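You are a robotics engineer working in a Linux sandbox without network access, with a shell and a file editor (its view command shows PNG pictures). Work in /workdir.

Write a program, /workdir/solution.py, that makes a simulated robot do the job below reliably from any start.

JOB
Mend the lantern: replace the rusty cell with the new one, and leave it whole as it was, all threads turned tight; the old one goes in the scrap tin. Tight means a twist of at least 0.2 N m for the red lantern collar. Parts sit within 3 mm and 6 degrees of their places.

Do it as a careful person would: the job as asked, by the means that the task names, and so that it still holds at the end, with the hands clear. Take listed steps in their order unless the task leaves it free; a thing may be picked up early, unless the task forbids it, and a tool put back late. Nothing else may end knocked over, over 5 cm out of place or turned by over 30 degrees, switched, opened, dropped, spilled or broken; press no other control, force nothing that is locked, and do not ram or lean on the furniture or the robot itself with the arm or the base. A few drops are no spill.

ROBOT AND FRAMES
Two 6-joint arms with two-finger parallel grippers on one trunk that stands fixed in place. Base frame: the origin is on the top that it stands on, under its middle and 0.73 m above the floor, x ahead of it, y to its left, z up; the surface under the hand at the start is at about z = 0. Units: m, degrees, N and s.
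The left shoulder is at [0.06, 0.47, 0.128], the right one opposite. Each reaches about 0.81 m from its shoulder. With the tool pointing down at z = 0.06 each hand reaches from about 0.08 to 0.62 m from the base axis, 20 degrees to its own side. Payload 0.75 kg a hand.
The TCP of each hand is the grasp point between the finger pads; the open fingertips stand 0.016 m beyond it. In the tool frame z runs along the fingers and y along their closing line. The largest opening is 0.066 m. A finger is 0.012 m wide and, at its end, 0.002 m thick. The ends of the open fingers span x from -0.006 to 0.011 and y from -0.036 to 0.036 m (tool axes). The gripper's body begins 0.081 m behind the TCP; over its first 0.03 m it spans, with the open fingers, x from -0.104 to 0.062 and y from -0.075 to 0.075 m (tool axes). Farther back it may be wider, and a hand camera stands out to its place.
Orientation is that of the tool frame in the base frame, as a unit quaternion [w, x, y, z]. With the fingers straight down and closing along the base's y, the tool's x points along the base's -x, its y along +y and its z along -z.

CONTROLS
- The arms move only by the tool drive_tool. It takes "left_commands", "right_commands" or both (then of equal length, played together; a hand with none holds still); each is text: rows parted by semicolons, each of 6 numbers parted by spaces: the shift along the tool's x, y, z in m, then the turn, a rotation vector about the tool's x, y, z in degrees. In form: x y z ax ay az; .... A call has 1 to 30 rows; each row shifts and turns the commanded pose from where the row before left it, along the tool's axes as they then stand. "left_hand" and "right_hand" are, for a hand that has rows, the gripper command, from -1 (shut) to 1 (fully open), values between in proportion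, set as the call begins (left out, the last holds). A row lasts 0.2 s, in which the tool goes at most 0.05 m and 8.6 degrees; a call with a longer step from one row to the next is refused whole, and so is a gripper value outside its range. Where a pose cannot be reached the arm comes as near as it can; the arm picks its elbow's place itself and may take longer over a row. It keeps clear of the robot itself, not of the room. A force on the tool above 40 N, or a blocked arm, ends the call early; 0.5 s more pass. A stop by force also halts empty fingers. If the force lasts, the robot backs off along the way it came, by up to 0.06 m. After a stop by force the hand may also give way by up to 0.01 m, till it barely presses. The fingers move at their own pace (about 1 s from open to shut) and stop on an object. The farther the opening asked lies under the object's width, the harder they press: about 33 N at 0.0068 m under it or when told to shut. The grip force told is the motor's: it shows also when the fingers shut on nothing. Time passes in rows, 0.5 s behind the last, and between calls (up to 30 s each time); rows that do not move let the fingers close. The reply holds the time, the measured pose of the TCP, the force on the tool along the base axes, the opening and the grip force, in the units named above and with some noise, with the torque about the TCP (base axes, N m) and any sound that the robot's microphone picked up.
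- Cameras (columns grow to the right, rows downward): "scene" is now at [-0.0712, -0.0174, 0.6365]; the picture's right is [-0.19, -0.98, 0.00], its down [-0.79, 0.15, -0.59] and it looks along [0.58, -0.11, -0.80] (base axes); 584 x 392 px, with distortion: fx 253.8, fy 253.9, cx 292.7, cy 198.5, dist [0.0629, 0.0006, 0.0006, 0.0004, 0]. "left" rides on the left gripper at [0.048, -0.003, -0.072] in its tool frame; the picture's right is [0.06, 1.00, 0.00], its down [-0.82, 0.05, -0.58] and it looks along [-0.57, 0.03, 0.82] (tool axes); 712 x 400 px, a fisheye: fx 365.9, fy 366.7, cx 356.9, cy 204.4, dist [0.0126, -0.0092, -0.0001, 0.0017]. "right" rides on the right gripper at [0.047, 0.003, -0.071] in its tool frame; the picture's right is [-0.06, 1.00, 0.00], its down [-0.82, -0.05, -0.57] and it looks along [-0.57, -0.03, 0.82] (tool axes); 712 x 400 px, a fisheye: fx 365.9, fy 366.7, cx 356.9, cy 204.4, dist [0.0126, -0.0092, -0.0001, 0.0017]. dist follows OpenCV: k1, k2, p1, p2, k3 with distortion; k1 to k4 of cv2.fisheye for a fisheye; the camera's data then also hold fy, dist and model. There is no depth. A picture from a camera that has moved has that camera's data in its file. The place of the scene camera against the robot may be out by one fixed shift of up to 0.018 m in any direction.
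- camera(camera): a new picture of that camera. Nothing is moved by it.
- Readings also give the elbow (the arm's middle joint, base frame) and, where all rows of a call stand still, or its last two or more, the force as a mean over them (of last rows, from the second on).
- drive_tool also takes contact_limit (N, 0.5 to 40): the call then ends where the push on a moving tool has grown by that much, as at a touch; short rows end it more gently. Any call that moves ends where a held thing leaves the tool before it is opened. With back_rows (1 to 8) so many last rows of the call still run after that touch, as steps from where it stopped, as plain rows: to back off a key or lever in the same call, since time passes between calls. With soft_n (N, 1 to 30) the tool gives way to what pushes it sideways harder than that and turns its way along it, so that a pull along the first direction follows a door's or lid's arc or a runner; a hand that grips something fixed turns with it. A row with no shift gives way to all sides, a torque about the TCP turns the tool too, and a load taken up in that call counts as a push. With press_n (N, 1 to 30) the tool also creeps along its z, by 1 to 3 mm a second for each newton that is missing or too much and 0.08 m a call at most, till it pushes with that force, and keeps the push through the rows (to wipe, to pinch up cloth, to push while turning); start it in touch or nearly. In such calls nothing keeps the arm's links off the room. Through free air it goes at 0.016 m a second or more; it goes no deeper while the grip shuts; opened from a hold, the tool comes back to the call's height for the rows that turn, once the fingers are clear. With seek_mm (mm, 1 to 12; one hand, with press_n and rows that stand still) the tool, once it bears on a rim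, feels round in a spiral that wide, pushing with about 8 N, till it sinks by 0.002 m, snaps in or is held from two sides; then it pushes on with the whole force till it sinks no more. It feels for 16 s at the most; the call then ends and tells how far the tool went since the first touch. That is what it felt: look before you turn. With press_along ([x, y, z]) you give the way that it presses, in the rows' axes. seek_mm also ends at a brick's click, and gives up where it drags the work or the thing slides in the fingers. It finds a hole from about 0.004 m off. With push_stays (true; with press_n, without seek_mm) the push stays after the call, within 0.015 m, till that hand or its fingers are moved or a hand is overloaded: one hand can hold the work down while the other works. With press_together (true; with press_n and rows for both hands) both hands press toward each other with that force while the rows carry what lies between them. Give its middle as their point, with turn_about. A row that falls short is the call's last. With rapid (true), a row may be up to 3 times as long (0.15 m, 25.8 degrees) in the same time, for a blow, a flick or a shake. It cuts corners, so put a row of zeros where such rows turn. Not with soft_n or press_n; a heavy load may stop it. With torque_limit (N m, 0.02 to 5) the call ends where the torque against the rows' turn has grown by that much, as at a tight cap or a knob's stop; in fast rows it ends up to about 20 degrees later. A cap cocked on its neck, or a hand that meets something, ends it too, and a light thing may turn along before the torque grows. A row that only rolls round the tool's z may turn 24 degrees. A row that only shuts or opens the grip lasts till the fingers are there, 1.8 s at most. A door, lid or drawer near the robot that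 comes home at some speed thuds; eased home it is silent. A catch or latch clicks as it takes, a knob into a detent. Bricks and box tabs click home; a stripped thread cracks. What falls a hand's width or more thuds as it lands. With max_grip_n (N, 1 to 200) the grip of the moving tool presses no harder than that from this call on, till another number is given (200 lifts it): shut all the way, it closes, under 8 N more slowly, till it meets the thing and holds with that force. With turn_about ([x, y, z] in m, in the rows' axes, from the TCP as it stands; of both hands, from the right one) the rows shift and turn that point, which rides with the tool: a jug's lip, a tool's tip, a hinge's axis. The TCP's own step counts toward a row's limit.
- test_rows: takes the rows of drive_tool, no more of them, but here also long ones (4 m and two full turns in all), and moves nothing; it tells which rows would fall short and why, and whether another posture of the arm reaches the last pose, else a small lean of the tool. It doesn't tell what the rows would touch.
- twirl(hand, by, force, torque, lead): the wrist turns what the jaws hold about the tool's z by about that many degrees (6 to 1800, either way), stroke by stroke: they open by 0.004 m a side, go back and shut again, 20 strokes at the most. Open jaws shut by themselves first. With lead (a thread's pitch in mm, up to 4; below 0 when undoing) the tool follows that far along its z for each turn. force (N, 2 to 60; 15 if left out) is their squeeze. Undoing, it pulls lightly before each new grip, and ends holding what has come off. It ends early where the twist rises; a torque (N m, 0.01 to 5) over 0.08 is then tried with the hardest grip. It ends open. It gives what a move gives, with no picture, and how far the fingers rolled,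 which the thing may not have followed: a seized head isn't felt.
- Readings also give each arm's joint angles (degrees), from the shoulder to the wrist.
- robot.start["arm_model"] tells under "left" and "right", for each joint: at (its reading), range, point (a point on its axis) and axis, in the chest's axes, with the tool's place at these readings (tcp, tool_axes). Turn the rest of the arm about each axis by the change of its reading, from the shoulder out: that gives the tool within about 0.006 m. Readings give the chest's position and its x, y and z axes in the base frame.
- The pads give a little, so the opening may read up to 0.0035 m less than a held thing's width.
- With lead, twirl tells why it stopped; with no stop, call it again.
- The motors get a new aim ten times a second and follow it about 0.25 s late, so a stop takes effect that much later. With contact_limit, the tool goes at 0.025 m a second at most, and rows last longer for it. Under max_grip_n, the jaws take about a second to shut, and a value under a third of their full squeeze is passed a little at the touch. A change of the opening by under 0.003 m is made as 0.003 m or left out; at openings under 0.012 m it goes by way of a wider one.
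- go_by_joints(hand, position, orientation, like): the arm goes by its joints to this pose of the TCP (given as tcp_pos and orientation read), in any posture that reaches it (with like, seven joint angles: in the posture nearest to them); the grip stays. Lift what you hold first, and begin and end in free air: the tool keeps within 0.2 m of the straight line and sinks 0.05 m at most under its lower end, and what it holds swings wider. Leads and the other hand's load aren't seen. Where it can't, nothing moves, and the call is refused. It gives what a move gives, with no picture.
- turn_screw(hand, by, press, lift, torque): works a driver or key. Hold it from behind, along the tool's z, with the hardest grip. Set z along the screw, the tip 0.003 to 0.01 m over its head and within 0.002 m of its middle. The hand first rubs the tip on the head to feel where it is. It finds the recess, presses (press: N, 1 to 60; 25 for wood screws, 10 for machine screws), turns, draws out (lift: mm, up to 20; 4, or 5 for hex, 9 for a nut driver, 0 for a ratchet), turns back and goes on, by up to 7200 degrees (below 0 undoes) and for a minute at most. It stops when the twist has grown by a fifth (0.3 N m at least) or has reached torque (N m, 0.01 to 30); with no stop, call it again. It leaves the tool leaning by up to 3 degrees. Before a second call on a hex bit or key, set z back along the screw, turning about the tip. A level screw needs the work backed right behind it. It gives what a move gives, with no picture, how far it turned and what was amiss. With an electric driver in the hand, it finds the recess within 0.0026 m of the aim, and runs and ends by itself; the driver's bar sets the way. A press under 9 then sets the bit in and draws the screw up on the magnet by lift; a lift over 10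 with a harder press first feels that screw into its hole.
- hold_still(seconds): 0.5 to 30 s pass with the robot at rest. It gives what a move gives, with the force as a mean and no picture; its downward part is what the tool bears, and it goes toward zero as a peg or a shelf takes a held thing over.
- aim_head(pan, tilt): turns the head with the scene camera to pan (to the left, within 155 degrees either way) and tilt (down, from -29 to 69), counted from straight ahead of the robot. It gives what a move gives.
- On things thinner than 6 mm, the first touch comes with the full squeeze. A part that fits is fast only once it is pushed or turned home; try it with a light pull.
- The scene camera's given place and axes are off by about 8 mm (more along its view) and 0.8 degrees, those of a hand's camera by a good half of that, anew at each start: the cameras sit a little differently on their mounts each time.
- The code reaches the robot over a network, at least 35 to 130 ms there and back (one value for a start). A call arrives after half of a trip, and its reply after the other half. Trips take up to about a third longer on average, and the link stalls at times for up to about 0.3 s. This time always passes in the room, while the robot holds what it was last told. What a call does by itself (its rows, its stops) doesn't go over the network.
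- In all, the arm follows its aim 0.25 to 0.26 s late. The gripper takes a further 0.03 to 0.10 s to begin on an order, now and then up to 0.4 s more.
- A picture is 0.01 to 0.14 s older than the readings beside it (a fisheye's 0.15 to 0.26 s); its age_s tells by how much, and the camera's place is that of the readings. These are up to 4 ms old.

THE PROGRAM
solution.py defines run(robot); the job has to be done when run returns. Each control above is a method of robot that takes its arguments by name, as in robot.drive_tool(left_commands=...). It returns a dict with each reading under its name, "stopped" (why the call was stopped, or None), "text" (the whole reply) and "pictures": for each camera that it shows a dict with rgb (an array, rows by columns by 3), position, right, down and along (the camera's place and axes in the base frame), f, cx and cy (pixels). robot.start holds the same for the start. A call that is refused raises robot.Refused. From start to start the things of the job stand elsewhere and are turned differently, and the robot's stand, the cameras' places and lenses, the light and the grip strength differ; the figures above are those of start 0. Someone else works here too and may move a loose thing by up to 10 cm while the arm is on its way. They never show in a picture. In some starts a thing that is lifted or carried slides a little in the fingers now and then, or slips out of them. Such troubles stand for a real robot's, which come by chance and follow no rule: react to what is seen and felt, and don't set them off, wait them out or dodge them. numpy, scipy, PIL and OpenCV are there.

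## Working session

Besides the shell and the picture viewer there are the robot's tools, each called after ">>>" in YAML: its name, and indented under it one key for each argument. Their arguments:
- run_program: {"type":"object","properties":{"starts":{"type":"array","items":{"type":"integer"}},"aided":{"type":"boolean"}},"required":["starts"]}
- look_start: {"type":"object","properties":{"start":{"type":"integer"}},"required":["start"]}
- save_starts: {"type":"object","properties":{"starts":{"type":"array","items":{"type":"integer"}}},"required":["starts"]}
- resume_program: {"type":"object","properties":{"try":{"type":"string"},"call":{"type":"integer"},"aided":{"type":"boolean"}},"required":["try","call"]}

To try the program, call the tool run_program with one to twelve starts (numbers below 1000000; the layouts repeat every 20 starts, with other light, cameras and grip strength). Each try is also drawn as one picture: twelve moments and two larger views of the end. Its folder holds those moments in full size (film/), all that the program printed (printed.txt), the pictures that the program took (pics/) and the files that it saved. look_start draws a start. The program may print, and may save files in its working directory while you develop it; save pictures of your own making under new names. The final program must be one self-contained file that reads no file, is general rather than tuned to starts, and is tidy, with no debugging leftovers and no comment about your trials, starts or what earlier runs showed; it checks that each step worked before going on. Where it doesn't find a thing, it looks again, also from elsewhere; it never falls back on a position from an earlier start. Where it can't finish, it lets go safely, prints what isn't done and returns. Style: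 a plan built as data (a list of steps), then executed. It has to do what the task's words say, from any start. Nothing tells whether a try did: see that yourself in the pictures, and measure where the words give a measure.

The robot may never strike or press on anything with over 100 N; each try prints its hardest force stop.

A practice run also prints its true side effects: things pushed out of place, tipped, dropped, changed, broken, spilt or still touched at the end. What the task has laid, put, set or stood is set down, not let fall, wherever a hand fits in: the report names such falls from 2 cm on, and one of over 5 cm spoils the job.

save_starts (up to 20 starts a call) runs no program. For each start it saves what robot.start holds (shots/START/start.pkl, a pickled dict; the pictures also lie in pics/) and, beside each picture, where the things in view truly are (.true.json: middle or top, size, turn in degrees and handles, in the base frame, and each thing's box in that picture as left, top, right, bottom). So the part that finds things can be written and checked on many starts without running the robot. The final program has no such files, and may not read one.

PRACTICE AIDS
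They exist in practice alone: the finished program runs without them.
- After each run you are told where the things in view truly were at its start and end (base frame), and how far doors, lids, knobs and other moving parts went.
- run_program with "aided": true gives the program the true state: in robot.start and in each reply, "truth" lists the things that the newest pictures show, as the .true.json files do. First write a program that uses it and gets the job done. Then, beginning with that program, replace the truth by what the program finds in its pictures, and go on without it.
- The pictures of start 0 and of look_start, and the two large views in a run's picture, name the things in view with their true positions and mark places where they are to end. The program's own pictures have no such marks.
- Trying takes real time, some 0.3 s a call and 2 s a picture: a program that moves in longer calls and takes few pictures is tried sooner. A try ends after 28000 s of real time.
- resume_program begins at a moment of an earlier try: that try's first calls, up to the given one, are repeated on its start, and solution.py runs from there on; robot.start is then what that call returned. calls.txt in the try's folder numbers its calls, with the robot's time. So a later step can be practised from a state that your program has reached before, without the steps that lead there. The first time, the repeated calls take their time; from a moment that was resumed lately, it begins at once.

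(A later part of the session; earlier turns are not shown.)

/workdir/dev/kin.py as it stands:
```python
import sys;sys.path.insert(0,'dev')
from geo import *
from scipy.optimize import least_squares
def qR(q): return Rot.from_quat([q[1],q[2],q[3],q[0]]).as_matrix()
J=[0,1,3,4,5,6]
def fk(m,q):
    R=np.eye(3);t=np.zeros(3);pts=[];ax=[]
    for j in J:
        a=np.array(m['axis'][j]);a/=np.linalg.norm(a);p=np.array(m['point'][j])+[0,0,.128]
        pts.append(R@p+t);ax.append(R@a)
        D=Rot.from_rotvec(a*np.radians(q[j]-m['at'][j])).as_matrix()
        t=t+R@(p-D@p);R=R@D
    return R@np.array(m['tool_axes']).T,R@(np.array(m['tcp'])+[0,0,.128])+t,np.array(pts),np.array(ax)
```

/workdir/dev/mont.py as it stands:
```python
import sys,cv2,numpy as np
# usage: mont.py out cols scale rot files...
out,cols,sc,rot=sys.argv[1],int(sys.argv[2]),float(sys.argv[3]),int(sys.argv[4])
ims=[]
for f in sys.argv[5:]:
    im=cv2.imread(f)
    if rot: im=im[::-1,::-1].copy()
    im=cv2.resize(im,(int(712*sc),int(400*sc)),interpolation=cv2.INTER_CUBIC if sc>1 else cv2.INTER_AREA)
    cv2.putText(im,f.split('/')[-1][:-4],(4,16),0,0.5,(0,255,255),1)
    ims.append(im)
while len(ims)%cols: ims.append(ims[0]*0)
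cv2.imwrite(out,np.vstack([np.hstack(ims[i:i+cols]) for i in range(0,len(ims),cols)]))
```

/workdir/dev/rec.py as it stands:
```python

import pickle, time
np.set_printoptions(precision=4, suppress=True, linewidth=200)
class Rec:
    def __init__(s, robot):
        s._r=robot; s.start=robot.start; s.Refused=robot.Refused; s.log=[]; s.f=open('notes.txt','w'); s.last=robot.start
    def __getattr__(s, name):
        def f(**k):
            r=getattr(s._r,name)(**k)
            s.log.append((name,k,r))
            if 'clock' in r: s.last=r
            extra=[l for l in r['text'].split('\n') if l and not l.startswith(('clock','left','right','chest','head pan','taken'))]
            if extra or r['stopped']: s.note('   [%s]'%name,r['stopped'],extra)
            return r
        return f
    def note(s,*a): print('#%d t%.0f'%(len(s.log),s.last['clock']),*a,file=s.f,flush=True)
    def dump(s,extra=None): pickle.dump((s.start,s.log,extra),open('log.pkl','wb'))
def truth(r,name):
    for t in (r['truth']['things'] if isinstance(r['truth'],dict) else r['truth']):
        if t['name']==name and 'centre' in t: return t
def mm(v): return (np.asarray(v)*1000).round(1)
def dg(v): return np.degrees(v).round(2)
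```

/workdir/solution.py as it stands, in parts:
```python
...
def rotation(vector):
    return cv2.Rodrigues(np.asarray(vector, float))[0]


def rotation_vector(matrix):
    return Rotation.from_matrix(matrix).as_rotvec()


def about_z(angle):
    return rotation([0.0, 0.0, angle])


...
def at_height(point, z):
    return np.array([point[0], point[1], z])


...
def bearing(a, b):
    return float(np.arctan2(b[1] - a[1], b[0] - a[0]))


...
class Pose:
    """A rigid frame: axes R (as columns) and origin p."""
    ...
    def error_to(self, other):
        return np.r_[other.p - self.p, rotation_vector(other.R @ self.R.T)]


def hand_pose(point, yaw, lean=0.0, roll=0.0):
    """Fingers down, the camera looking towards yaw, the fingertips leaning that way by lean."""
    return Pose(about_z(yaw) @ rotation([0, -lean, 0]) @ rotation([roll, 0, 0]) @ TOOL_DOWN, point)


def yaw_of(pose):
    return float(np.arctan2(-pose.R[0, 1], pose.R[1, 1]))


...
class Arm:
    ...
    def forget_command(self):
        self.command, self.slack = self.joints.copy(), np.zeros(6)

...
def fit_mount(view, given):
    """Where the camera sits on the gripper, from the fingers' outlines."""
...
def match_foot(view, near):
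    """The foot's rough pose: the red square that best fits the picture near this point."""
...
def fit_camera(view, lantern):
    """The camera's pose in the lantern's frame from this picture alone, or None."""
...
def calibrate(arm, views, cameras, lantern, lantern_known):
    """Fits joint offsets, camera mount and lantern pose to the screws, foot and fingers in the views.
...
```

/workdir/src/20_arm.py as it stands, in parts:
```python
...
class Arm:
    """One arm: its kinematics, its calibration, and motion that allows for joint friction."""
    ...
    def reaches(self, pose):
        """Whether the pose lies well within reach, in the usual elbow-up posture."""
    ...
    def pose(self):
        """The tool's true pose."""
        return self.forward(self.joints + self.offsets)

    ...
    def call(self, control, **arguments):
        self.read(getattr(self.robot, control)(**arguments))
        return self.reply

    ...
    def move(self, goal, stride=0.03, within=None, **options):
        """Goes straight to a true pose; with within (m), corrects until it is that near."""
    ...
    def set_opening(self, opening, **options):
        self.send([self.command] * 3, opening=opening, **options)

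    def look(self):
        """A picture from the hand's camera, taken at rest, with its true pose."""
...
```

```bash
cd /workdir; ls runs/005_start0/pics | head -50; cat runs/005_start0/notes.txt | head -60; cat dev/tex.py; cat dev/k2.py; cat dev/fr.py
```

```text
000_left.json
000_left.png
000_right.json
000_right.png
000_scene.json
000_scene.png
005_left.json
005_left.png
008_left.json
008_left.png
012_left.json
012_left.png
015_left.json
015_left.png
019_left.json
019_left.png
022_left.json
022_left.png
026_left.json
026_left.png
029_left.json
029_left.png
033_left.json
033_left.png
037_left.json
037_left.png
040_left.json
040_left.png
044_left.json
044_left.png
104_right.json
104_right.png
107_right.json
107_right.png
111_right.json
111_right.png
114_right.json
114_right.png
118_right.json
118_right.png
121_right.json
121_right.png
125_right.json
125_right.png
128_right.json
128_right.png
132_right.json
132_right.png
135_right.json
135_right.png
#2 t5 view 0 [-0.1  1.7 -0.7] [-0.23  0.2  -0.26]
#5 t9 view 0 [ 0.6 -2.3  1.9] [-0.38 -0.11  0.32]
#8 t12 view 0 [-0.9 -1.1  1.6] [0.23 0.04 0.11]
#11 t15 view 0 [ 0.3  1.8 -1.7] [ 0.1   0.26 -0.23]
#14 t19 view 0 [-1.8 -1.   0.2] [ 0.51 -0.52 -0.11]
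#17 t22 view 0 [-0.1  0.3 -0.1] [-0.3   0.53 -0.29]
#20 t26 view 0 [ 2.  -1.1  0.6] [0.07 0.05 0.41]
#23 t28 view 0 [-0.3 -0.1  1. ] [-0.33 -0.3   0.  ]
#26 t31 view 0 [-2.1  0.5 -0.9] [ 0.04  0.26 -0.04]
#29 t36 view 0 [ 1.9 -1.2 -1.2] [0.05 0.18 0.04]
#32 t40 view 0 [-1.5 -0.1  0.4] [ 0.12 -0.13 -0.27]
#35 t44 view 0 [ 1.2  1.  -0.5] [0.05 0.42 0.06]
#37 t45 calib 29 0.6338753213572199 [ 0.   -1.11  1.23 -0.94  0.63  3.41] [ 47.5  -4.5 -79.7] [325.7 163.1   0. ] [0.   0.   0.19] 0.9451479911804199
#41 t50 [ 1.  -2.   2.6] 0.9 [-1.9  0.5 -2.1] 0.2 [-0.4 -0.4  1.3] 0.2 [ 0.7 -0.6  0.9] 0.4
#45 t54 [0.9 1.9 0.9] 0.4 [-1.5 -1.8 -0. ] 0.4 [0.9 1.8 1.5] 0.1 [0.7 0.1 1.2] 0.2
#49 t57 [-1.6  0.2  1.4] 0.2 [0.8 0.1 2.1] 0.5 [-0.8 -0.5  0.6] 0.0 [ 0.8 -0.  -0.5] 0.2
#53 t60 [0.7 0.4 0.7] 0.2 [-0.8 -1.1 -0.1] 0.0 [-0.5 -0.8 -0.2] 0.0 [-0.1  0.1 -0.8] 0.2
#57 t63 [ 1.7  2.3 -1.6] 0.2 [-1.8 -2.1 -0.3] 0.1 [ 0.8 -0.5 -0.1] 0.2 [-0.2 -0.2 -0.2] 0.2
#61 t66 [ 0.2 -1.1 -1.3] 0.1 [-0.4  0.8 -0.2] 0.1 [-0.3  0.6  0. ] 0.1 [ 0.3 -0.1  0.9] 0.2
#65 t69 [-1.6  0.1  1.7] 0.1 [ 0.9 -0.6  0.3] 0.1 [ 0.9 -0.1 -1.2] 0.0 [ 0.2  0.6 -1.4] 0.1
#69 t72 [ 0.6 -0.  -1.3] 0.1 [-0.5  1.3 -1.4] 0.4 [-1.2 -0.6 -0.4] 0.2 [1.6 0.4 0.6] 0.2
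#73 t75 [-0.6  0.4  1.3] 0.4 [-0.4 -0.7 -0.1] 0.2 [ 0.3 -0.1 -0.7] 0.2 [ 0.1  0.5 -2.3] 0.0
#77 t78 [-0.8  0.4  1.8] 0.1 [ 0.2 -0.7  1. ] 0.4 [-0.5 -0.1 -0.7] 0.2 [ 0.2 -0.8  0.9] 0.1
#81 t81 [ 0.7 -1.4  0.5] 0.3 [-1.   0.7 -2.6] 0.3 [ 0.3 -0.2  1.2] 0.1 [ 0.8 -0.7 -1.1] 0.2
#85 t84 [ 0.2  0.1 -2.3] 0.2 [-1.1  0.3 -0.6] 0.2 [-0.2 -0.2  1.6] 0.1 [0.  0.3 0. ] 0.1
#87 t90 view 15 [ 4.3 -1.8  4.6] [ 0.64 -0.25 -0.13]
#90 t93 view 20 [ 0.4  3.3 10.2] [ 0.83 -0.31  0.22]
#93 t96 view 15 [-1.3  1.1  5.3] [ 0.71 -0.43 -0.14]
#96 t100 view 0 [ 0.3 -1.3  0.5] [-0.11 -0.11 -0.23]
#99 t104 view 20 [ 3.  -1.1 -5.9] [-0.31  0.51 -0.43]
#102 t106 view 35 [-0.3  0.2 -2.1] [-0.39  0.1  -0.2 ]
#105 t109 view 5 [-0.8  0.9 -0.7] [-0.26 -0.4   0.22]
#108 t112 view 20 [ 0.2 -1.5  6.8] [ 0.77 -0.25 -0.29]
#111 t114 view 5 [ 5.5  0.3 -6.6] [-0.82  0.18 -0.35]
#114 t117 view 30 [-7.4 -1.5  7.7] [ 0.63 -0.34  0.43]
#117 t121 view 0 [ 3.9 -2.2 -0.6] [ 0.2   0.34 -0.55]
#119 t122 calib 22 1.0388745944238365 [ 1.53 -0.41  0.56 -0.95 -2.56 -1.19] [ 48.8   1.1 -76.7] [326.  165.1   0. ] [0.   0.   0.19] 1.0963473320007324
import sys;sys.path.insert(0,'dev')
from fit1 import *
G=pickle.load(open('dev/G.pkl','rb'));SC=57/55
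G={k:(v*SC if k not in('zt','zf','zs') else (v-.011)*SC+.011) for k,v in G.items()}
def prep(d):
    c=d['cam'];im=cv2.GaussianBlur(c.rgb.astype(np.float32),(0,0),1.2);s=im.sum(2)
    rb=(im[...,0]-im[...,2])/s;rg=(im[...,0]-im[...,1])/s
    m=(rb>.085)&(rg<.15)&(rg>0)&(s>200)&(im.max(2)<250);m=m.astype(np.uint8)
    for P in ([[x*.068,y*.068,z] for x in(-1,1) for y in(-1,1) for z in (0,.011)]+[[x*.03,y*.03,.126] for x in(-1,1) for y in(-1,1)],):
        cv2.fillConvexPoly(m,cv2.convexHull(c.proj(np.array(P),d['R'],d['p']).astype(np.int32)),0)
    m=cv2.morphologyEx(m,cv2.MORPH_CLOSE,np.ones((5,5)));m[[0,-1]]=0;m[:,[0,-1]]=0
    d['m']=cv2.erode(m,np.ones((11,11))).astype(np.float32);d['g']=np.log(c.rgb.astype(np.float32).sum(2)+20)
def align(D,sched=((3,3),(3,2),(1.5,2),(1.,1.5),(1.,1.5),(1.,1.5))):
    for d in D: prep(d)
    for sig,res in [x for x in sched for _ in range(3)]:
        xs=np.arange(-.25,.17,res*1e-3);ys=np.arange(-.27,.27,res*1e-3);X,Y=np.meshgrid(xs,ys,indexing='ij');P=np.c_[X.ravel(),Y.ravel(),0*X.ravel()];sh=X.shape
        Is=[];Ws=[]
        for d in D:
            uv=d['cam'].proj(P,d['R'],d['p']).reshape(*sh,2);m=sample(d['m'],uv)*(np.linalg.norm(P-d['p'],axis=1).reshape(sh)<.42).astype(np.float32);g=sample(cv2.GaussianBlur(d['g'],(0,0),.8),uv)
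            bl=lambda s:cv2.GaussianBlur(g*m,(0,0),s)/(cv2.GaussianBlur(m,(0,0),s)+1e-6)
            Is.append((bl(sig)-bl(sig*3)).ravel());Ws.append((cv2.GaussianBlur(m,(0,0),sig*2)>.97).ravel().astype(np.float32))
        Is=np.array(Is);Ws=np.array(Ws);W=Ws.sum(0)+1e-6;M=(Is*Ws).sum(0)/W
        gx,gy=[g.ravel()/(res*1e-3) for g in np.gradient(M.reshape(sh))]
        Ws*=cv2.erode((W>1.5).reshape(sh).astype(np.uint8),np.ones((3,3))).ravel()
        sd=1.48*np.median(np.abs((Is-M)[Ws>0]));Ws=Ws/(1+((Is-M)/(3*sd))**2);W=Ws.sum(0)+1e-6;M=(Is*Ws).sum(0)/W
        n=len(D);B=np.zeros((len(P),6*n),np.float32);H=np.zeros((6*n,6*n));b=np.zeros(6*n);k=1/(sd*sd*8*sig*sig)
        for i,d in enumerate(D):
            v=P-d['p'];g=np.c_[gx,gy,-(gx*v[:,0]+gy*v[:,1])/v[:,2]];Jk=-np.c_[np.cross(v,g),g]
            s=slice(6*i,6*i+6);H[s,s]+=k*(Jk*Ws[i][:,None]).T@Jk;b[s]+=k*Jk.T@(Ws[i]*(Is[i]-M));B[:,s]=Jk*(Ws[i]/np.sqrt(W))[:,None]
            f=lambda x:resid(d['cam'],Rot.from_rotvec(x[:3]).as_matrix()@d['R'],d['p']+x[3:],d['o'],G)
            r=f(np.zeros(6));Jl=np.array([(f(e*1e-5)-r)/1e-5 for e in np.eye(6)]).T;w=.3/(1+(r/.5)**2)
            H[s,s]+=(Jl*w[:,None]).T@Jl;b[s]+=Jl.T@(w*r)
        B=B.astype(np.float64);H-=k*(B.T@B);del B
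        x=-np.linalg.solve(H,b).reshape(n,6)
        for d,y in zip(D,x): d['R']=Rot.from_rotvec(y[:3]).as_matrix()@d['R'];d['p']=d['p']+y[3:]
    print('last step',np.degrees(abs(x[:,:3]).max()),abs(x[:,3:]).max()*1000,sd,flush=True)
    cv2.imwrite('dev/ortho.png',np.clip(128+M.reshape(sh)*2500,0,255))
if __name__=='__main__':
    out=[]
    for s,L in ((0,[.33,.16,0]),(6,[.28,.11,0]),(8,[.33,.01,0])):
        D=[]
        for run in ('003','004'):
            try: st,log=pickle.load(open(f'runs/{run}_start{s}/log.pkl','rb'))
            except FileNotFoundError: continue
            for i,(name,k,r) in enumerate(log):
                if name=='drive_tool': lk=k
                if name!='camera': last=r
                if name=='camera' and k['camera']!='scene' and k['camera']+'_hand' not in lk:
                    cam=Cam(r['pictures'][k['camera']]);R,p,o=fit(cam,np.array(L),G)
                    D.append(dict(s=s,run=run,i=i,L=np.array(L),h=k['camera'],cam=cam,R=R,p=p,Rl=R,pl=p,o=o,read={a:b for a,b in last.items() if a not in('pictures','truth')},model=st['arm_model']))
        align(D)
        e=np.array([np.degrees(Rot.from_matrix(d['R']@d['Rl'].T).as_rotvec()) for d in D]);print(s,len(D),e.mean(0),e.std(0))
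        for d in D: del d['m'],d['g']
        out+=D
    pickle.dump(out,open('dev/d2.pkl','wb'))
import sys;sys.path.insert(0,'dev')
from kin import *
data=pickle.load(open('dev/d2.pkl','rb'))
for s in (0,6,8):
  for h in ('left','right'):
    D=[d for d in data if d['s']==s and d['h']==h];m=D[0]['model'][h]
    Rct=Rot.from_matrix([qR(d['read'][h+'_orientation']).T@d['cam'].R for d in D]).mean().as_matrix()
    A=[];B=[]
    for d in D:
        d['q']=np.array(d['read'][h+'_joint angles']);d['Rt'],d['pt'],d['pts'],d['ax']=fk(m,d['q'])
        d['Rr']=d['cam'].R@Rct.T;d['pr']=np.array(d['read'][h+'_tcp_pos'])
        A.append(np.c_[d['Rr'],np.eye(3)]);B.append(d['cam'].p-d['pr'])
        com=[(d['pts'][1]+d['pts'][2])/2,(d['pts'][2]+d['pts'][4])/2,d['pts'][4]*.6+.4*d['pt']];ms=[1.2,1.,1.]
        d['tau']=np.array([sum(ms[i]*np.cross(com[i]-d['pts'][j],[0,0,-9.8])@d['ax'][j] for i in range([0,0,1,2,2,2][j],3)) for j in range(6)])
    x=np.linalg.lstsq(np.vstack(A),np.concatenate(B),rcond=None)[0];h0=x[:3];print(s,h,'given he',x*1000)
    for d in D: d['pr']=d['cam'].p-x[3:]-d['Rr']@h0
    def f(x,mode,raw=False):
        out=[]
        for d in D:
            dq=x[:6].copy()
            if mode>0: dq[1:5]+=x[15:19]*d['tau'][1:5]
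            if mode>1: dq+=x[20:26]*np.radians(d['q'][J]-D[0]['q'][J])
            R=d['cam'].R@Rot.from_rotvec(x[6:9]).as_matrix();p=d['pr']+d['Rr']@x[9:12]
            for j in range(5,-1,-1):
                M=Rot.from_rotvec(d['ax'][j]*dq[j]).as_matrix();R=M@R;p=M@(p-d['pts'][j])+d['pts'][j]
            e=Rot.from_matrix(d['R']@R.T).as_rotvec();ep=d['p']*(1+x[19])+d['L']+x[12:15]-p
            if raw==2: out.append(np.degrees(np.linalg.solve(np.r_[np.cross(d['ax'],p-d['pts']).T,d['ax'].T],np.r_[ep,e])))
            else: out.append(np.r_[np.degrees(e)/.2,ep*1000])
        out=np.array(out)
        return out if raw else np.r_[out.ravel(),x[:6]/.05,x[6:9]/.005,(x[9:12]-h0)/.006,x[12:15]/.0005,x[15:19]/.02,x[19]/.02,x[20:]/.03]
    for mode in (0,1,2):
        x=least_squares(f,np.zeros(26),args=(mode,),loss='soft_l1').x;o=f(x,mode,True)
        print('  ',np.degrees(x[:6]).round(1),np.degrees(x[6:9]).round(1),(x[9:15]*1000).round(1),np.degrees(x[15:19]).round(2),x[19:].round(3),'rms deg',(o[:,:3].std(0)*.2).round(2),'mm',o[:,3:].std(0).round(2))
        if s==0 and h=='left' and mode==1: rep=[(d['run'],d['i'],d['q'][J],r.round(2),(e*[.2,.2,.2,1,1,1]).round(1)) for d,r,e in zip(D,f(x,mode,2),o)]
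for r in rep[:15]+rep[31:56]: print(*r)
import sys,pickle,time;sys.path.insert(0,'.')
from solution import *
class R: pass
def series(f,h):
    st,log=pickle.load(open(f,'rb'))[:2];r=R();r.start=st;a=Arm(r,h);C=a.forward(a.joints);qc=a.joints;out=[]
    for n,k,q in log:
        if n=='camera': continue
        cs=[]
        if n=='drive_tool' and h+'_commands' in k:
            for row in k[h+'_commands'].split(';'):
                v=np.array(row.split(),float);C=C@Pose(rotation(np.radians(v[3:])),v[:3]);x=a.inverse(C,qc);qc=qc if x is None else x;cs.append(qc)
        a.read(q);out.append((n,np.degrees(cs),np.degrees(qc),np.degrees(a.joints),q['clock']))
    return out
if __name__=='__main__':
    S=series('runs/005_start8/log.pkl','left')
    for i in range(24,60):
        print(i,len(S[i][1]),' | '.join('%5.2f %5.2f %5.2f'%(S[i][2][j]-S[i-1][2][j],S[i][3][j]-S[i-1][3][j],S[i][2][j]-S[i][3][j]) for j in range(6)))
```

View /workdir/start0/pics/000_scene.png

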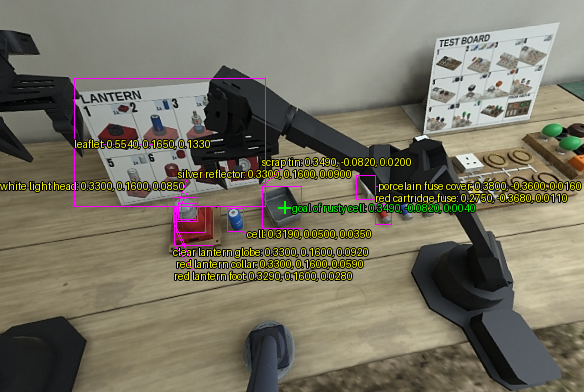

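```bash
cd /workdir; sed -i 's/^FRICTION_BAND = .*/FRICTION_BAND = np.radians([0.08, 0.6, 0.35, 0.08, 0.15, 0.1])/' src/20_arm.py
cat > dev/e5.py <<'E'
SURVEY=[(0,0,0,0.045,0.17),(50,0,0,0.04,0.17),(50,0,0,0.09,0.22),(0,20,15,0.09,0.18),(-50,0,0,0.04,0.17),(-50,-12,-15,0.02,0.19),(0,0,0,0.1,0.16),(-10,0,0,0.02,0.2),
 (0,10,-15,0.07,0.17),(90,0,0,0.05,0.17),(30,-15,0,0.0,0.17),(-30,25,0,0.11,0.15)]
def survey(rb,arm,lantern,known,poses):
    views,cams=[],[]
    base=bearing(arm.shoulder,lantern.p)
    for yaw,lean,roll,back,z in poses:
        yaw=base+np.radians(yaw); lean=np.radians(lean); roll=np.radians(roll)
        for extra in range(0,40,5):
            R=rotation(np.radians(extra)*np.array([np.sin(base),-np.cos(base),0]))
            g=hand_pose([0,0,0],yaw,lean,roll); g.p=about_z(yaw)@[-back,-np.tan(roll)*(z-.03),z]
            g=Pose(R@g.R,lantern.p+R@g.p)
            if arm.reaches(g): break
        arm.move(g); rb.note('view',extra,mm(arm.pose.error_to(g)[:3]),dg(arm.pose.error_to(g)[3:]))
        v=arm.look()
        if not views:
            arm.mount=fit_mount(v,arm.given_mount); v.pose=arm.pose@arm.mount
            if not known: lantern=match_foot(v,lantern.p)
        c=fit_camera(v,lantern)
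        if c is None: rb.note('no fit'); continue
        views.append(v);cams.append(c)
    t=time.time();lantern,n,m=calibrate(arm,views,cams,lantern,known)
    rb.note('calib',n,m,dg(arm.offsets),mm(arm.mount.p),mm(lantern.p),dg(rotation_vector(lantern.R)),time.time()-t)
    return lantern,views
def things(rb,r):
    T=r['truth']['things'] if isinstance(r['truth'],dict) else r['truth']
    for t in T:
        if 'centre' in t and t['name'] not in('leaflet','scrap tin') and 'fuse' not in t['name']: rb.note('      ',t['name'],mm(t['centre']),mm(t['size']),t.get('yaw'),{k:v for k,v in t.items() if k not in('name','centre','size','yaw','box','foot_top_z')})
def state(rb,arm,tag=''):
    p=arm.pose; rb.note(tag,mm(p.p),'tilt',dg(p.R[:2,2]),'yaw %.1f'%np.degrees(yaw_of(p)),'w',arm.opening,'sq',arm.squeeze,'F',arm.force,'M',arm.moment)
def peek(rb,arm,tag=''):
    v=arm.look(); state(rb,arm,tag); things(rb,rb.log[-1][2]); return v
E
cat > dev/e6.py <<'E'
def run(robot):
    rb=Rec(robot); rng=np.random.default_rng(0)
    try:
        left,right=Arm(rb,'left'),Arm(rb,'right')
        L=np.array(truth(robot.start,'red lantern collar')['centre']); L[2]=0
        right.move(hand_pose([0.22,-0.3,0.22],0.5))
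        lantern,views=survey(rb,left,Pose(np.eye(3),L),False,SURVEY)
        yaw=bearing(left.shoulder,L); P=lantern.p
        for i in range(6):
            g=hand_pose(P+[0,0,0.17]+rng.normal(0,.008,3),yaw)
            out=[]
            for k in range(4):
                left.move(g); e=left.pose.error_to(g); out.append(str(mm(e[:3]))+' %.1f'%np.degrees(np.linalg.norm(e[3:5])))
            rb.note(*out)
        left.move(hand_pose(at_height(P,.15),yaw),within=.001); peek(rb,left,'above')
        left.move(hand_pose(at_height(P,.105),yaw),stride=.01,within=.001); peek(rb,left,'near')
        left.move(hand_pose(at_height(P,.068),yaw),stride=.01,within=.001); peek(rb,left,'at')
        left.set_opening(0,max_grip_n=25); peek(rb,left,'grip')
        for i in range(4):
            r=left.call('twirl',hand='left',by=-180,force=25,lead=-3); rb.note(r['text']); peek(rb,left,'twirl')
    finally: rb.dump()
E
cat src/[123]*.py dev/rec.py dev/e5.py dev/e6.py > solution.py
```

```text
(no output)
```

>>> run_program:
  starts: [0]
  aided: true

```text
start 0: the program ran to its end; ended at 181 s after 91 calls; force stops 0; side effects: none; picture: runs/006_start0/film.png
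truly, at the start (base frame, m): cell middle [0.319, 0.05, 0.035], turned 66.0 degrees; white light head middle [0.33, 0.16, 0.085], turned -90.0 degrees; silver reflector middle [0.33, 0.16, 0.09], turned -90.0 degrees; clear lantern globe middle [0.33, 0.16, 0.092], turned -90.0 degrees; red lantern collar middle [0.33, 0.16, 0.059], turned -90.0 degrees; scrap tin top [0.349, -0.082, 0.004], turned -166.0 degrees; scrap tin middle [0.349, -0.082, 0.02], turned -166.0 degrees; red lantern foot middle [0.329, 0.16, 0.028], turned -90.0 degrees; leaflet middle [0.554, 0.165, 0.133], turned -88.0 degrees; porcelain fuse cover middle [0.38, -0.36, 0.016], turned -86.0 degrees; red cartridge fuse middle [0.275, -0.368, 0.011], turned -86.0 degrees
truly, at the end (base frame, m): cell middle [0.319, 0.05, 0.035], turned 66.0 degrees; white light head middle [0.33, 0.16, 0.085], turned -89.0 degrees; silver reflector middle [0.331, 0.16, 0.09], turned -89.0 degrees; clear lantern globe middle [0.331, 0.16, 0.092], turned -89.0 degrees; red lantern collar middle [0.33, 0.16, 0.067], turned -88.0 degrees; scrap tin top [0.349, -0.082, 0.004], turned -166.0 degrees; red lantern foot middle [0.33, 0.16, 0.028], turned -89.0 degrees; leaflet middle [0.554, 0.165, 0.133], turned -88.0 degrees; red cartridge fuse middle [0.275, -0.368, 0.011], turned -86.0 degrees; scrap tin middle [0.349, -0.082, 0.02], turned -166.0 degrees; blue cartridge fuse middle [0.275, -0.434, 0.011], turned -87.0 degrees; porcelain fuse cover middle [0.38, -0.36, 0.016], turned -86.0 degrees; porcelain fuse cover middle [0.38, -0.43, 0.016], turned -88.0 degrees; yellow cartridge fuse middle [0.275, -0.5, 0.011], turned -95.0 degrees; porcelain fuse cover middle [0.38, -0.5, 0.016], turned -93.0 degrees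; brown switch dome middle [0.49, -0.335, 0.013], turned -90.0 degrees
```

```bash
cd /workdir; cat runs/006_start0/notes.txt | cut -c1-330 | grep -v "^left\|^right\|^chest\|^head\|^clock"; ls runs/006_start0/pics | grep png | tail -9
```

```text
#2 t5 view 0 [-0.3  1.2 -1. ] [-0.32  0.11 -0.35]
#5 t9 view 0 [ 0.1 -1.8  2.8] [-0.27 -0.15  0.49]
#8 t12 view 0 [-0.3 -1.3  1.4] [-0.2   0.01  0.05]
#11 t15 view 0 [-0.3  1.1 -2.6] [ 0.5  -0.07 -0.63]
#14 t19 view 0 [0.2 0.5 1.4] [-0.12 -0.02  0.1 ]
#17 t22 view 0 [-0.5  0.2  0.4] [ 0.16 -0.03  0.01]
#20 t26 view 0 [ 1.6 -2.7  1.1] [ 0.07  0.31 -0.06]
#23 t28 view 0 [0.5 0.6 2.4] [-0.18 -0.05  0.03]
#26 t31 view 0 [-2.3  0.1 -2. ] [-0.04  0.06 -0.04]
#29 t36 view 0 [ 0.3 -0.9  0.5] [-0.44  0.02  0.29]
#32 t40 view 0 [ 1.3  1.2 -0.5] [ 0.39 -0.05 -0.14]
#35 t44 view 0 [ 0.3  0.7 -1.8] [ 0.1   0.31 -0.01]
#37 t45 calib 29 0.6643944935681759 [ 0.   -1.04  1.19 -0.95  0.63  3.57] [ 47.5  -4.5 -79.7] [325.9 162.9   0. ] [0.   0.   0.33] 1.0938971042633057
#41 t51 [ 0.1 -2.9  4.2] 0.4 [-1.3  0.  -1.1] 0.4 [-1.1  0.4  0.8] 0.3 [0.4 0.2 0.8] 0.1
#45 t54 [-0.4 -0.9 -1.3] 0.4 [ 0.2  0.9 -1.1] 0.1 [0.3 1.4 0. ] 0.2 [ 0.8 -0.   0.2] 0.2
#49 t57 [-0.8  1.8 -0.5] 0.1 [-0.  -0.2  2.5] 0.2 [ 0.7 -0.2  2.4] 0.5 [-1.1  0.1  0.5] 0.2
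#53 t60 [-0.1 -1.1  1.1] 0.2 [ 0.3 -0.6 -1.5] 0.1 [-0.3  0.1 -1. ] 0.1 [-1.  -0.4  0.4] 0.2
#57 t63 [-0.3  0.  -1.3] 0.2 [ 0.9 -0.1  0.1] 0.2 [-0.1  0.5 -0.1] 0.3 [-0.6 -0.1 -0.2] 0.4
#61 t66 [ 1.9 -1.5  0.7] 0.2 [ 0.2  1.1 -1.5] 0.1 [-1.  -0.1 -1.4] 0.1 [-1.1  0.2 -0.5] 0.1
#66 t69 above [326.  163.8 150.2] tilt [-0.   -0.08] yaw -48.8 w 0.066 sq 0.0 F [ 3.4 -2.7 -0.4] M [ 0.04  0.09 -0.01]
#66 t69        cell [319.  50.  35.] [32. 32. 70.] 66.0 {'tilt': 0}
#66 t69        white light head [330. 160.  85.] [49. 49. 58.] -90.0 {'tilt': 0}
#66 t69        silver reflector [330. 160.  90.] [38. 38. 16.] -90.0 {'tilt': 0}
#66 t69        clear lantern globe [330. 160.  92.] [49. 49. 65.] -90.0 {'tilt': 0}
#66 t69        red lantern collar [330. 160.  59.] [58. 58. 42.] -90.0 {'tilt': 0}
#66 t69        red lantern foot [329. 160.  28.] [92. 94. 56.] -90.0 {'tilt': 0}
#66 t69        brown switch dome [ 490. -335.   13.] [57. 57. 25.] -90.0 {'tilt': 0}
#72 t74 near [325.2 163.4 104.6] tilt [0.02 0.06] yaw -48.9 w 0.066 sq 0.1 F [ 4.5 -4.4  0.4] M [-0.02  0.11  0.02]
#72 t74        cell [319.  50.  35.] [32. 32. 70.] 66.0 {'tilt': 0}
#72 t74        white light head [330. 160.  85.] [49. 49. 58.] -90.0 {'tilt': 0}
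#72 t74        silver reflector [330. 160.  90.] [38. 38. 16.] -90.0 {'tilt': 0}
#72 t74        clear lantern globe [330. 160.  92.] [49. 49. 65.] -90.0 {'tilt': 0}
#72 t74        red lantern collar [330. 160.  59.] [58. 58. 42.] -90.0 {'tilt': 0}
#72 t74        red lantern foot [329. 160.  28.] [92. 94. 56.] -90.0 {'tilt': 0}
#72 t74        brown switch dome [ 490. -335.   13.] [57. 57. 25.] -90.0 {'tilt': 0}
#76 t78 at [326.1 162.4  67.5] tilt [ 0.22 -0.06] yaw -49.1 w 0.066 sq 0.1 F [-0.2 -0.3  2.1] M [ 0.15  0.07 -0.01]
#76 t78        cell [319.  50.  35.] [32. 32. 70.] 66.0 {'tilt': 0}
#76 t78        white light head [330. 160.  85.] [49. 49. 58.] -90.0 {'tilt': 0}
#76 t78        silver reflector [330. 160.  90.] [38. 38. 16.] -90.0 {'tilt': 0}
#76 t78        clear lantern globe [330. 160.  92.] [49. 49. 65.] -90.0 {'tilt': 0}
#76 t78        red lantern collar [330. 160.  59.] [58. 58. 42.] -90.0 {'tilt': 0}
#76 t78        red lantern foot [329. 160.  28.] [92. 94. 56.] -90.0 {'tilt': 0}
#76 t78        brown switch dome [ 490. -335.   13.] [57. 57. 25.] -90.0 {'tilt': 0}
#79 t80 grip [325.8 162.5  67.3] tilt [ 0.15 -0.1 ] yaw -49.2 w 0.0568 sq 22.3 F [ 1.  -1.1  5.7] M [-0.08  0.24 -0.02]
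#79 t80        cell [319.  50.  35.] [32. 32. 70.] 66.0 {'tilt': 0}
#79 t80        white light head [330. 160.  85.] [49. 49. 58.] -90.0 {'tilt': 0}
#79 t80        silver reflector [330. 160.  90.] [38. 38. 16.] -90.0 {'tilt': 0}
#79 t80        clear lantern globe [330. 160.  92.] [49. 49. 65.] -90.0 {'tilt': 0}
#79 t80        red lantern collar [330. 160.  59.] [58. 58. 42.] -90.0 {'tilt': 0}
#79 t80        red lantern foot [329. 160.  28.] [92. 94. 56.] -90.0 {'tilt': 0}
#79 t80        brown switch dome [ 490. -335.   13.] [57. 57. 25.] -90.0 {'tilt': 0}
#80 t110    [twirl] None ['fingers rolled: -180.0', 'strokes: 4']
#80 t110 clock: 109.7
fingers rolled: -180.0
strokes: 4
#82 t111 twirl [324.9 164.3  67.3] tilt [-0.2   0.01] yaw -48.7 w 0.066 sq 0.0 F [0.4 1.  1.1] M [-0.02  0.02  0.02]
#82 t111        cell [319.  50.  35.] [32. 32. 70.] 66.0 {'tilt': 0}
#82 t111        white light head [330. 160.  85.] [49. 49. 58.] -89.0 {'tilt': 0}
#82 t111        silver reflector [330. 160.  90.] [38. 38. 16.] -89.0 {'tilt': 0}
#82 t111        clear lantern globe [330. 160.  92.] [49. 49. 65.] -89.0 {'tilt': 0}
#82 t111        red lantern collar [330. 160.  61.] [58. 58. 42.] 93.0 {'tilt': 0}
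#82 t111        red lantern foot [329. 160.  28.] [92. 94. 56.] -89.0 {'tilt': 0}
#82 t111        brown switch dome [ 490. -335.   13.] [57. 57. 25.] -90.0 {'tilt': 0}
#83 t133    [twirl] None ['fingers rolled: -180.0', 'strokes: 3']
#83 t133 clock: 133.2
fingers rolled: -180.0
strokes: 3
#85 t134 twirl [325.  162.9  68.2] tilt [-0.27 -0.6 ] yaw -49.2 w 0.066 sq 0.1 F [ 1.1 -1.7  0.4] M [0.12 0.05 0.02]
#85 t134        cell [319.  50.  35.] [32. 32. 70.] 66.0 {'tilt': 0}
#85 t134        white light head [330. 160.  85.] [49. 49. 58.] -89.0 {'tilt': 0}
#85 t134        silver reflector [330. 160.  90.] [38. 38. 16.] -89.0 {'tilt': 0}
#85 t134        clear lantern globe [330. 160.  92.] [49. 49. 65.] -89.0 {'tilt': 0}
#85 t134        red lantern collar [330. 160.  63.] [58. 58. 42.] -86.0 {'tilt': 0}
#85 t134        red lantern foot [329. 160.  28.] [92. 94. 56.] -89.0 {'tilt': 0}
#85 t134        brown switch dome [ 490. -335.   13.] [57. 57. 25.] -90.0 {'tilt': 0}
#86 t157    [twirl] None ['fingers rolled: -180.0', 'strokes: 3']
#86 t157 clock: 156.7
fingers rolled: -180.0
strokes: 3
#88 t158 twirl [325.1 163.5  69.3] tilt [-0.29 -1.09] yaw -50.7 w 0.066 sq 0.2 F [ 0.4 -1.4  0.4] M [ 0.09  0.04 -0.04]
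#88 t158        cell [319.  50.  35.] [32. 32. 70.] 66.0 {'tilt': 0}
#88 t158        white light head [330. 160.  85.] [49. 49. 58.] -89.0 {'tilt': 0}
#88 t158        silver reflector [330. 160.  90.] [38. 38. 16.] -89.0 {'tilt': 0}
#88 t158        clear lantern globe [330. 160.  92.] [49. 49. 65.] -89.0 {'tilt': 0}
#88 t158        red lantern collar [330. 160.  65.] [58. 58. 42.] 93.0 {'tilt': 0}
#88 t158        red lantern foot [330. 160.  28.] [92. 94. 56.] -89.0 {'tilt': 0}
#88 t158        brown switch dome [ 490. -335.   13.] [57. 57. 25.] -90.0 {'tilt': 0}
#89 t180    [twirl] None ['fingers rolled: -180.0', 'strokes: 3']
#89 t180 clock: 179.5
fingers rolled: -180.0
strokes: 3
#91 t181 twirl [324.8 165.   69.6] tilt [-0.42 -0.95] yaw -51.8 w 0.066 sq 0.1 F [-0.8  0.5  0.6] M [-0.02  0.02 -0.01]
#91 t181        cell [319.  50.  35.] [32. 32. 70.] 66.0 {'tilt': 0}
#91 t181        white light head [330. 160.  85.] [49. 49. 58.] -89.0 {'tilt': 0}
#91 t181        silver reflector [331. 160.  90.] [38. 38. 16.] -89.0 {'tilt': 0}
#91 t181        clear lantern globe [331. 160.  92.] [49. 49. 65.] -89.0 {'tilt': 0}
#91 t181        red lantern collar [330. 160.  67.] [58. 58. 42.] -88.0 {'tilt': 0}
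#91 t181        red lantern foot [330. 160.  28.] [92. 94. 56.] -89.0 {'tilt': 0}
#91 t181        brown switch dome [ 490. -335.   13.] [57. 57. 25.] -90.0 {'tilt': 0}
044_left.png
077_left.png
084_left.png
089_left.png
092_left.png
096_left.png
100_left.png
104_left.png
108_left.png
```

```bash
cd /workdir; P=runs/006_start0/pics; python dev/mont.py dev/m.png 2 1 1 $P/077_left.png $P/084_left.png $P/089_left.png $P/092_left.png $P/096_left.png $P/108_left.png
```

```text
(no output)
```

View /workdir/dev/m.png

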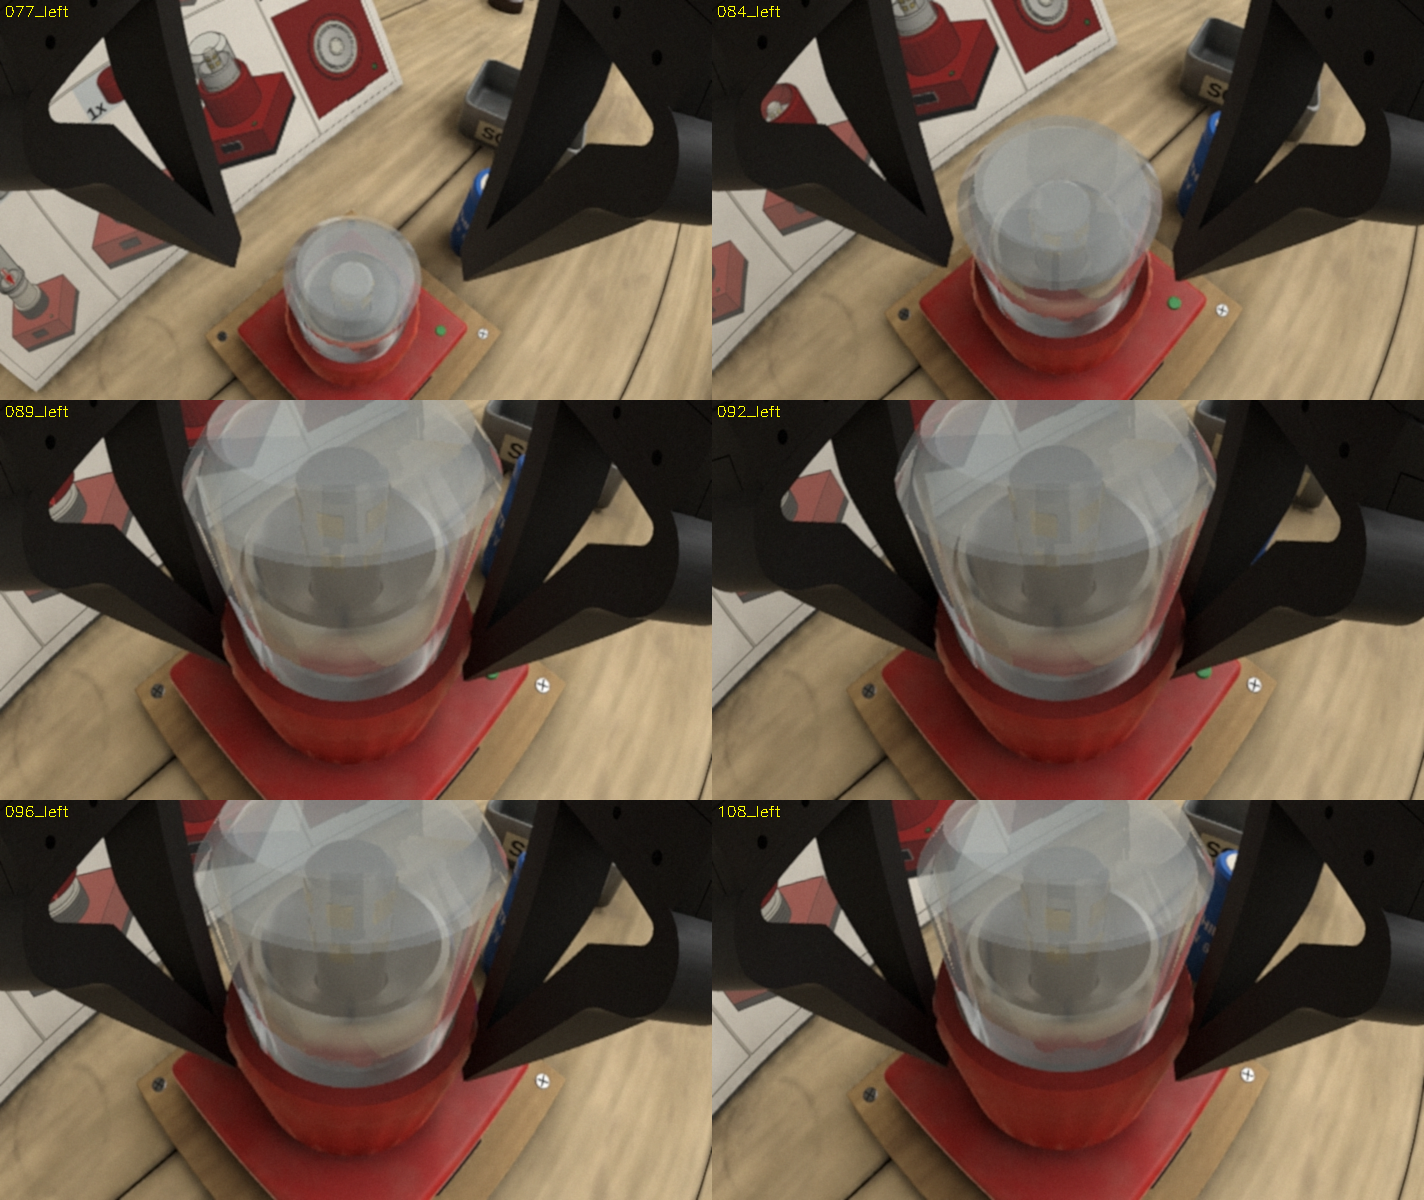

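```bash
cd /workdir; cat > dev/e6.py <<'E'
def run(robot):
    rb=Rec(robot); rng=np.random.default_rng(0)
    try:
        left,right=Arm(rb,'left'),Arm(rb,'right')
        L=np.array(truth(robot.start,'red lantern collar')['centre']); L[2]=0
        right.move(hand_pose([0.22,-0.3,0.22],0.5))
        lantern,views=survey(rb,left,Pose(np.eye(3),L),False,SURVEY)
        yaw=bearing(left.shoulder,L); P=lantern.p
        def go(p,z,stride=.02,within=.0015): left.move(hand_pose(at_height(p,z),yaw),stride=stride,within=within)
        def around(p,z=.17):
            for dy,back,zz in ((0,.06,z),(.9,.05,z),(0,.12,z-.04)):
                left.move(hand_pose(at_height(p,zz)+about_z(yaw+dy)@[-back,0,0],yaw+dy)); peek(rb,left,'around')
        go(P,.15); go(P,.105,.01); go(P,.071,.01)
        left.set_opening(0,max_grip_n=25); peek(rb,left,'grip')
        r=left.call('twirl',hand='left',by=-1800,force=25,lead=-4); peek(rb,left,'twirl')
        if left.opening>.06:
            r=left.call('twirl',hand='left',by=-1800,force=25,lead=-4); peek(rb,left,'twirl')
        left.forget_command(); y0=yaw; yaw=yaw_of(left.pose)
        for z in (.095,.11,.14,.19): go(P,z,.006,None); peek(rb,left,'lift')
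        yaw=y0
        spots=[np.array(s) for s in ([.36,.29,0],[.28,.31,0],[.2,.2,0],[.2,.1,0])]
        def put(S,z):
            go(S,.19); go(S,z+.015); peek(rb,left,'over spot')
            for k in range(7):
                go(S,z+.009-.003*k,.003,None); state(rb,left,'down')
            peek(rb,left,'set'); left.set_opening(.066); left.forget_command(); peek(rb,left,'open'); go(S,.19,.015,None); around(S,.14)
        put(spots[0],.03); around(P)
        go(P,.17); go(P,.108,.01); left.set_opening(0,max_grip_n=15); peek(rb,left,'globe')
        for z in (.12,.14,.19): go(P,z,.006,None); peek(rb,left,'lift')
        put(spots[1],.049); around(P)
        go(P,.17); go(P,.075,.01); left.set_opening(0,max_grip_n=15); peek(rb,left,'head')
        for z in (.085,.11,.19): go(P,z,.006,None); peek(rb,left,'lift')
        put(spots[2],.02); around(P)
    finally: rb.dump()
E
cat src/[123]*.py dev/rec.py dev/e5.py dev/e6.py > solution.py
```

```text
(no output)
```

>>> run_program:
  starts: [0]
  aided: true

```text
start 0: the program crashed; ended at 293 s after 120 calls; force stops 1, the hardest at 48 N; side effects: lantern foot was pushed out of place; lantern globe is still touched; lantern collar is still touched; picture: runs/007_start0/film.png
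truly, at the start (base frame, m): cell middle [0.319, 0.05, 0.035], turned 66.0 degrees; white light head middle [0.33, 0.16, 0.085], turned -90.0 degrees; silver reflector middle [0.33, 0.16, 0.09], turned -90.0 degrees; clear lantern globe middle [0.33, 0.16, 0.092], turned -90.0 degrees; red lantern collar middle [0.33, 0.16, 0.059], turned -90.0 degrees; scrap tin top [0.349, -0.082, 0.004], turned -166.0 degrees; scrap tin middle [0.349, -0.082, 0.02], turned -166.0 degrees; red lantern foot middle [0.329, 0.16, 0.028], turned -90.0 degrees; leaflet middle [0.554, 0.165, 0.133], turned -88.0 degrees; porcelain fuse cover middle [0.38, -0.36, 0.016], turned -86.0 degrees; red cartridge fuse middle [0.275, -0.368, 0.011], turned -86.0 degrees
truly, at the end (base frame, m): cell middle [0.319, 0.05, 0.035], turned 66.0 degrees; white light head middle [0.293, 0.301, 0.085], turned -89.0 degrees; silver reflector middle [0.293, 0.302, 0.09], turned -89.0 degrees; clear lantern globe middle [0.294, 0.301, 0.092], turned -89.0 degrees; red lantern collar middle [0.293, 0.301, 0.069], turned 51.0 degrees; scrap tin top [0.349, -0.082, 0.004], turned -166.0 degrees; red lantern foot middle [0.292, 0.301, 0.028], turned -89.0 degrees; red cartridge fuse middle [0.275, -0.368, 0.011], turned -86.0 degrees; blue cartridge fuse middle [0.275, -0.434, 0.011], turned -87.0 degrees; porcelain fuse cover middle [0.38, -0.36, 0.016], turned -86.0 degrees; leaflet middle [0.554, 0.165, 0.133], turned -88.0 degrees; porcelain fuse cover middle [0.38, -0.43, 0.016], turned -88.0 degrees; yellow cartridge fuse middle [0.275, -0.5, 0.011], turned -95.0 degrees; scrap tin middle [0.349, -0.082, 0.02], turned -166.0 degrees; porcelain fuse cover middle [0.38, -0.5, 0.016], turned -93.0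 degrees; brown switch dome middle [0.49, -0.335, 0.013], turned -90.0 degrees
Traceback (most recent call last):
  File "solution.py", line 617, in run
    put(spots[1],.049); around(P)
    ~~~^^^^^^^^^^^^^^^
  File "solution.py", line 610, in put
    go(S,.19); go(S,z+.015); peek(rb,left,'over spot')
               ~~^^^^^^^^^^
  File "solution.py", line 596, in go
    def go(p,z,stride=.02,within=.0015): left.move(hand_pose(at_height(p,z),yaw),stride=stride,within=within)
                                         ~~~~~~~~~^^^^^^^^^^^^^^^^^^^^^^^^^^^^^^^^^^^^^^^^^^^^^^^^^^^^^^^^^^^
  File "solution.py", line 336, in move
    raise Trouble(f"the {self.side} arm was stopped: {reply['stopped']}")
<run_path>.Trouble: the left arm was stopped: stopped in row 8 (left hand): the force on the tool passed its limit at 48 N (the readings are from after the stop); the commanded pose is now the measured one
```

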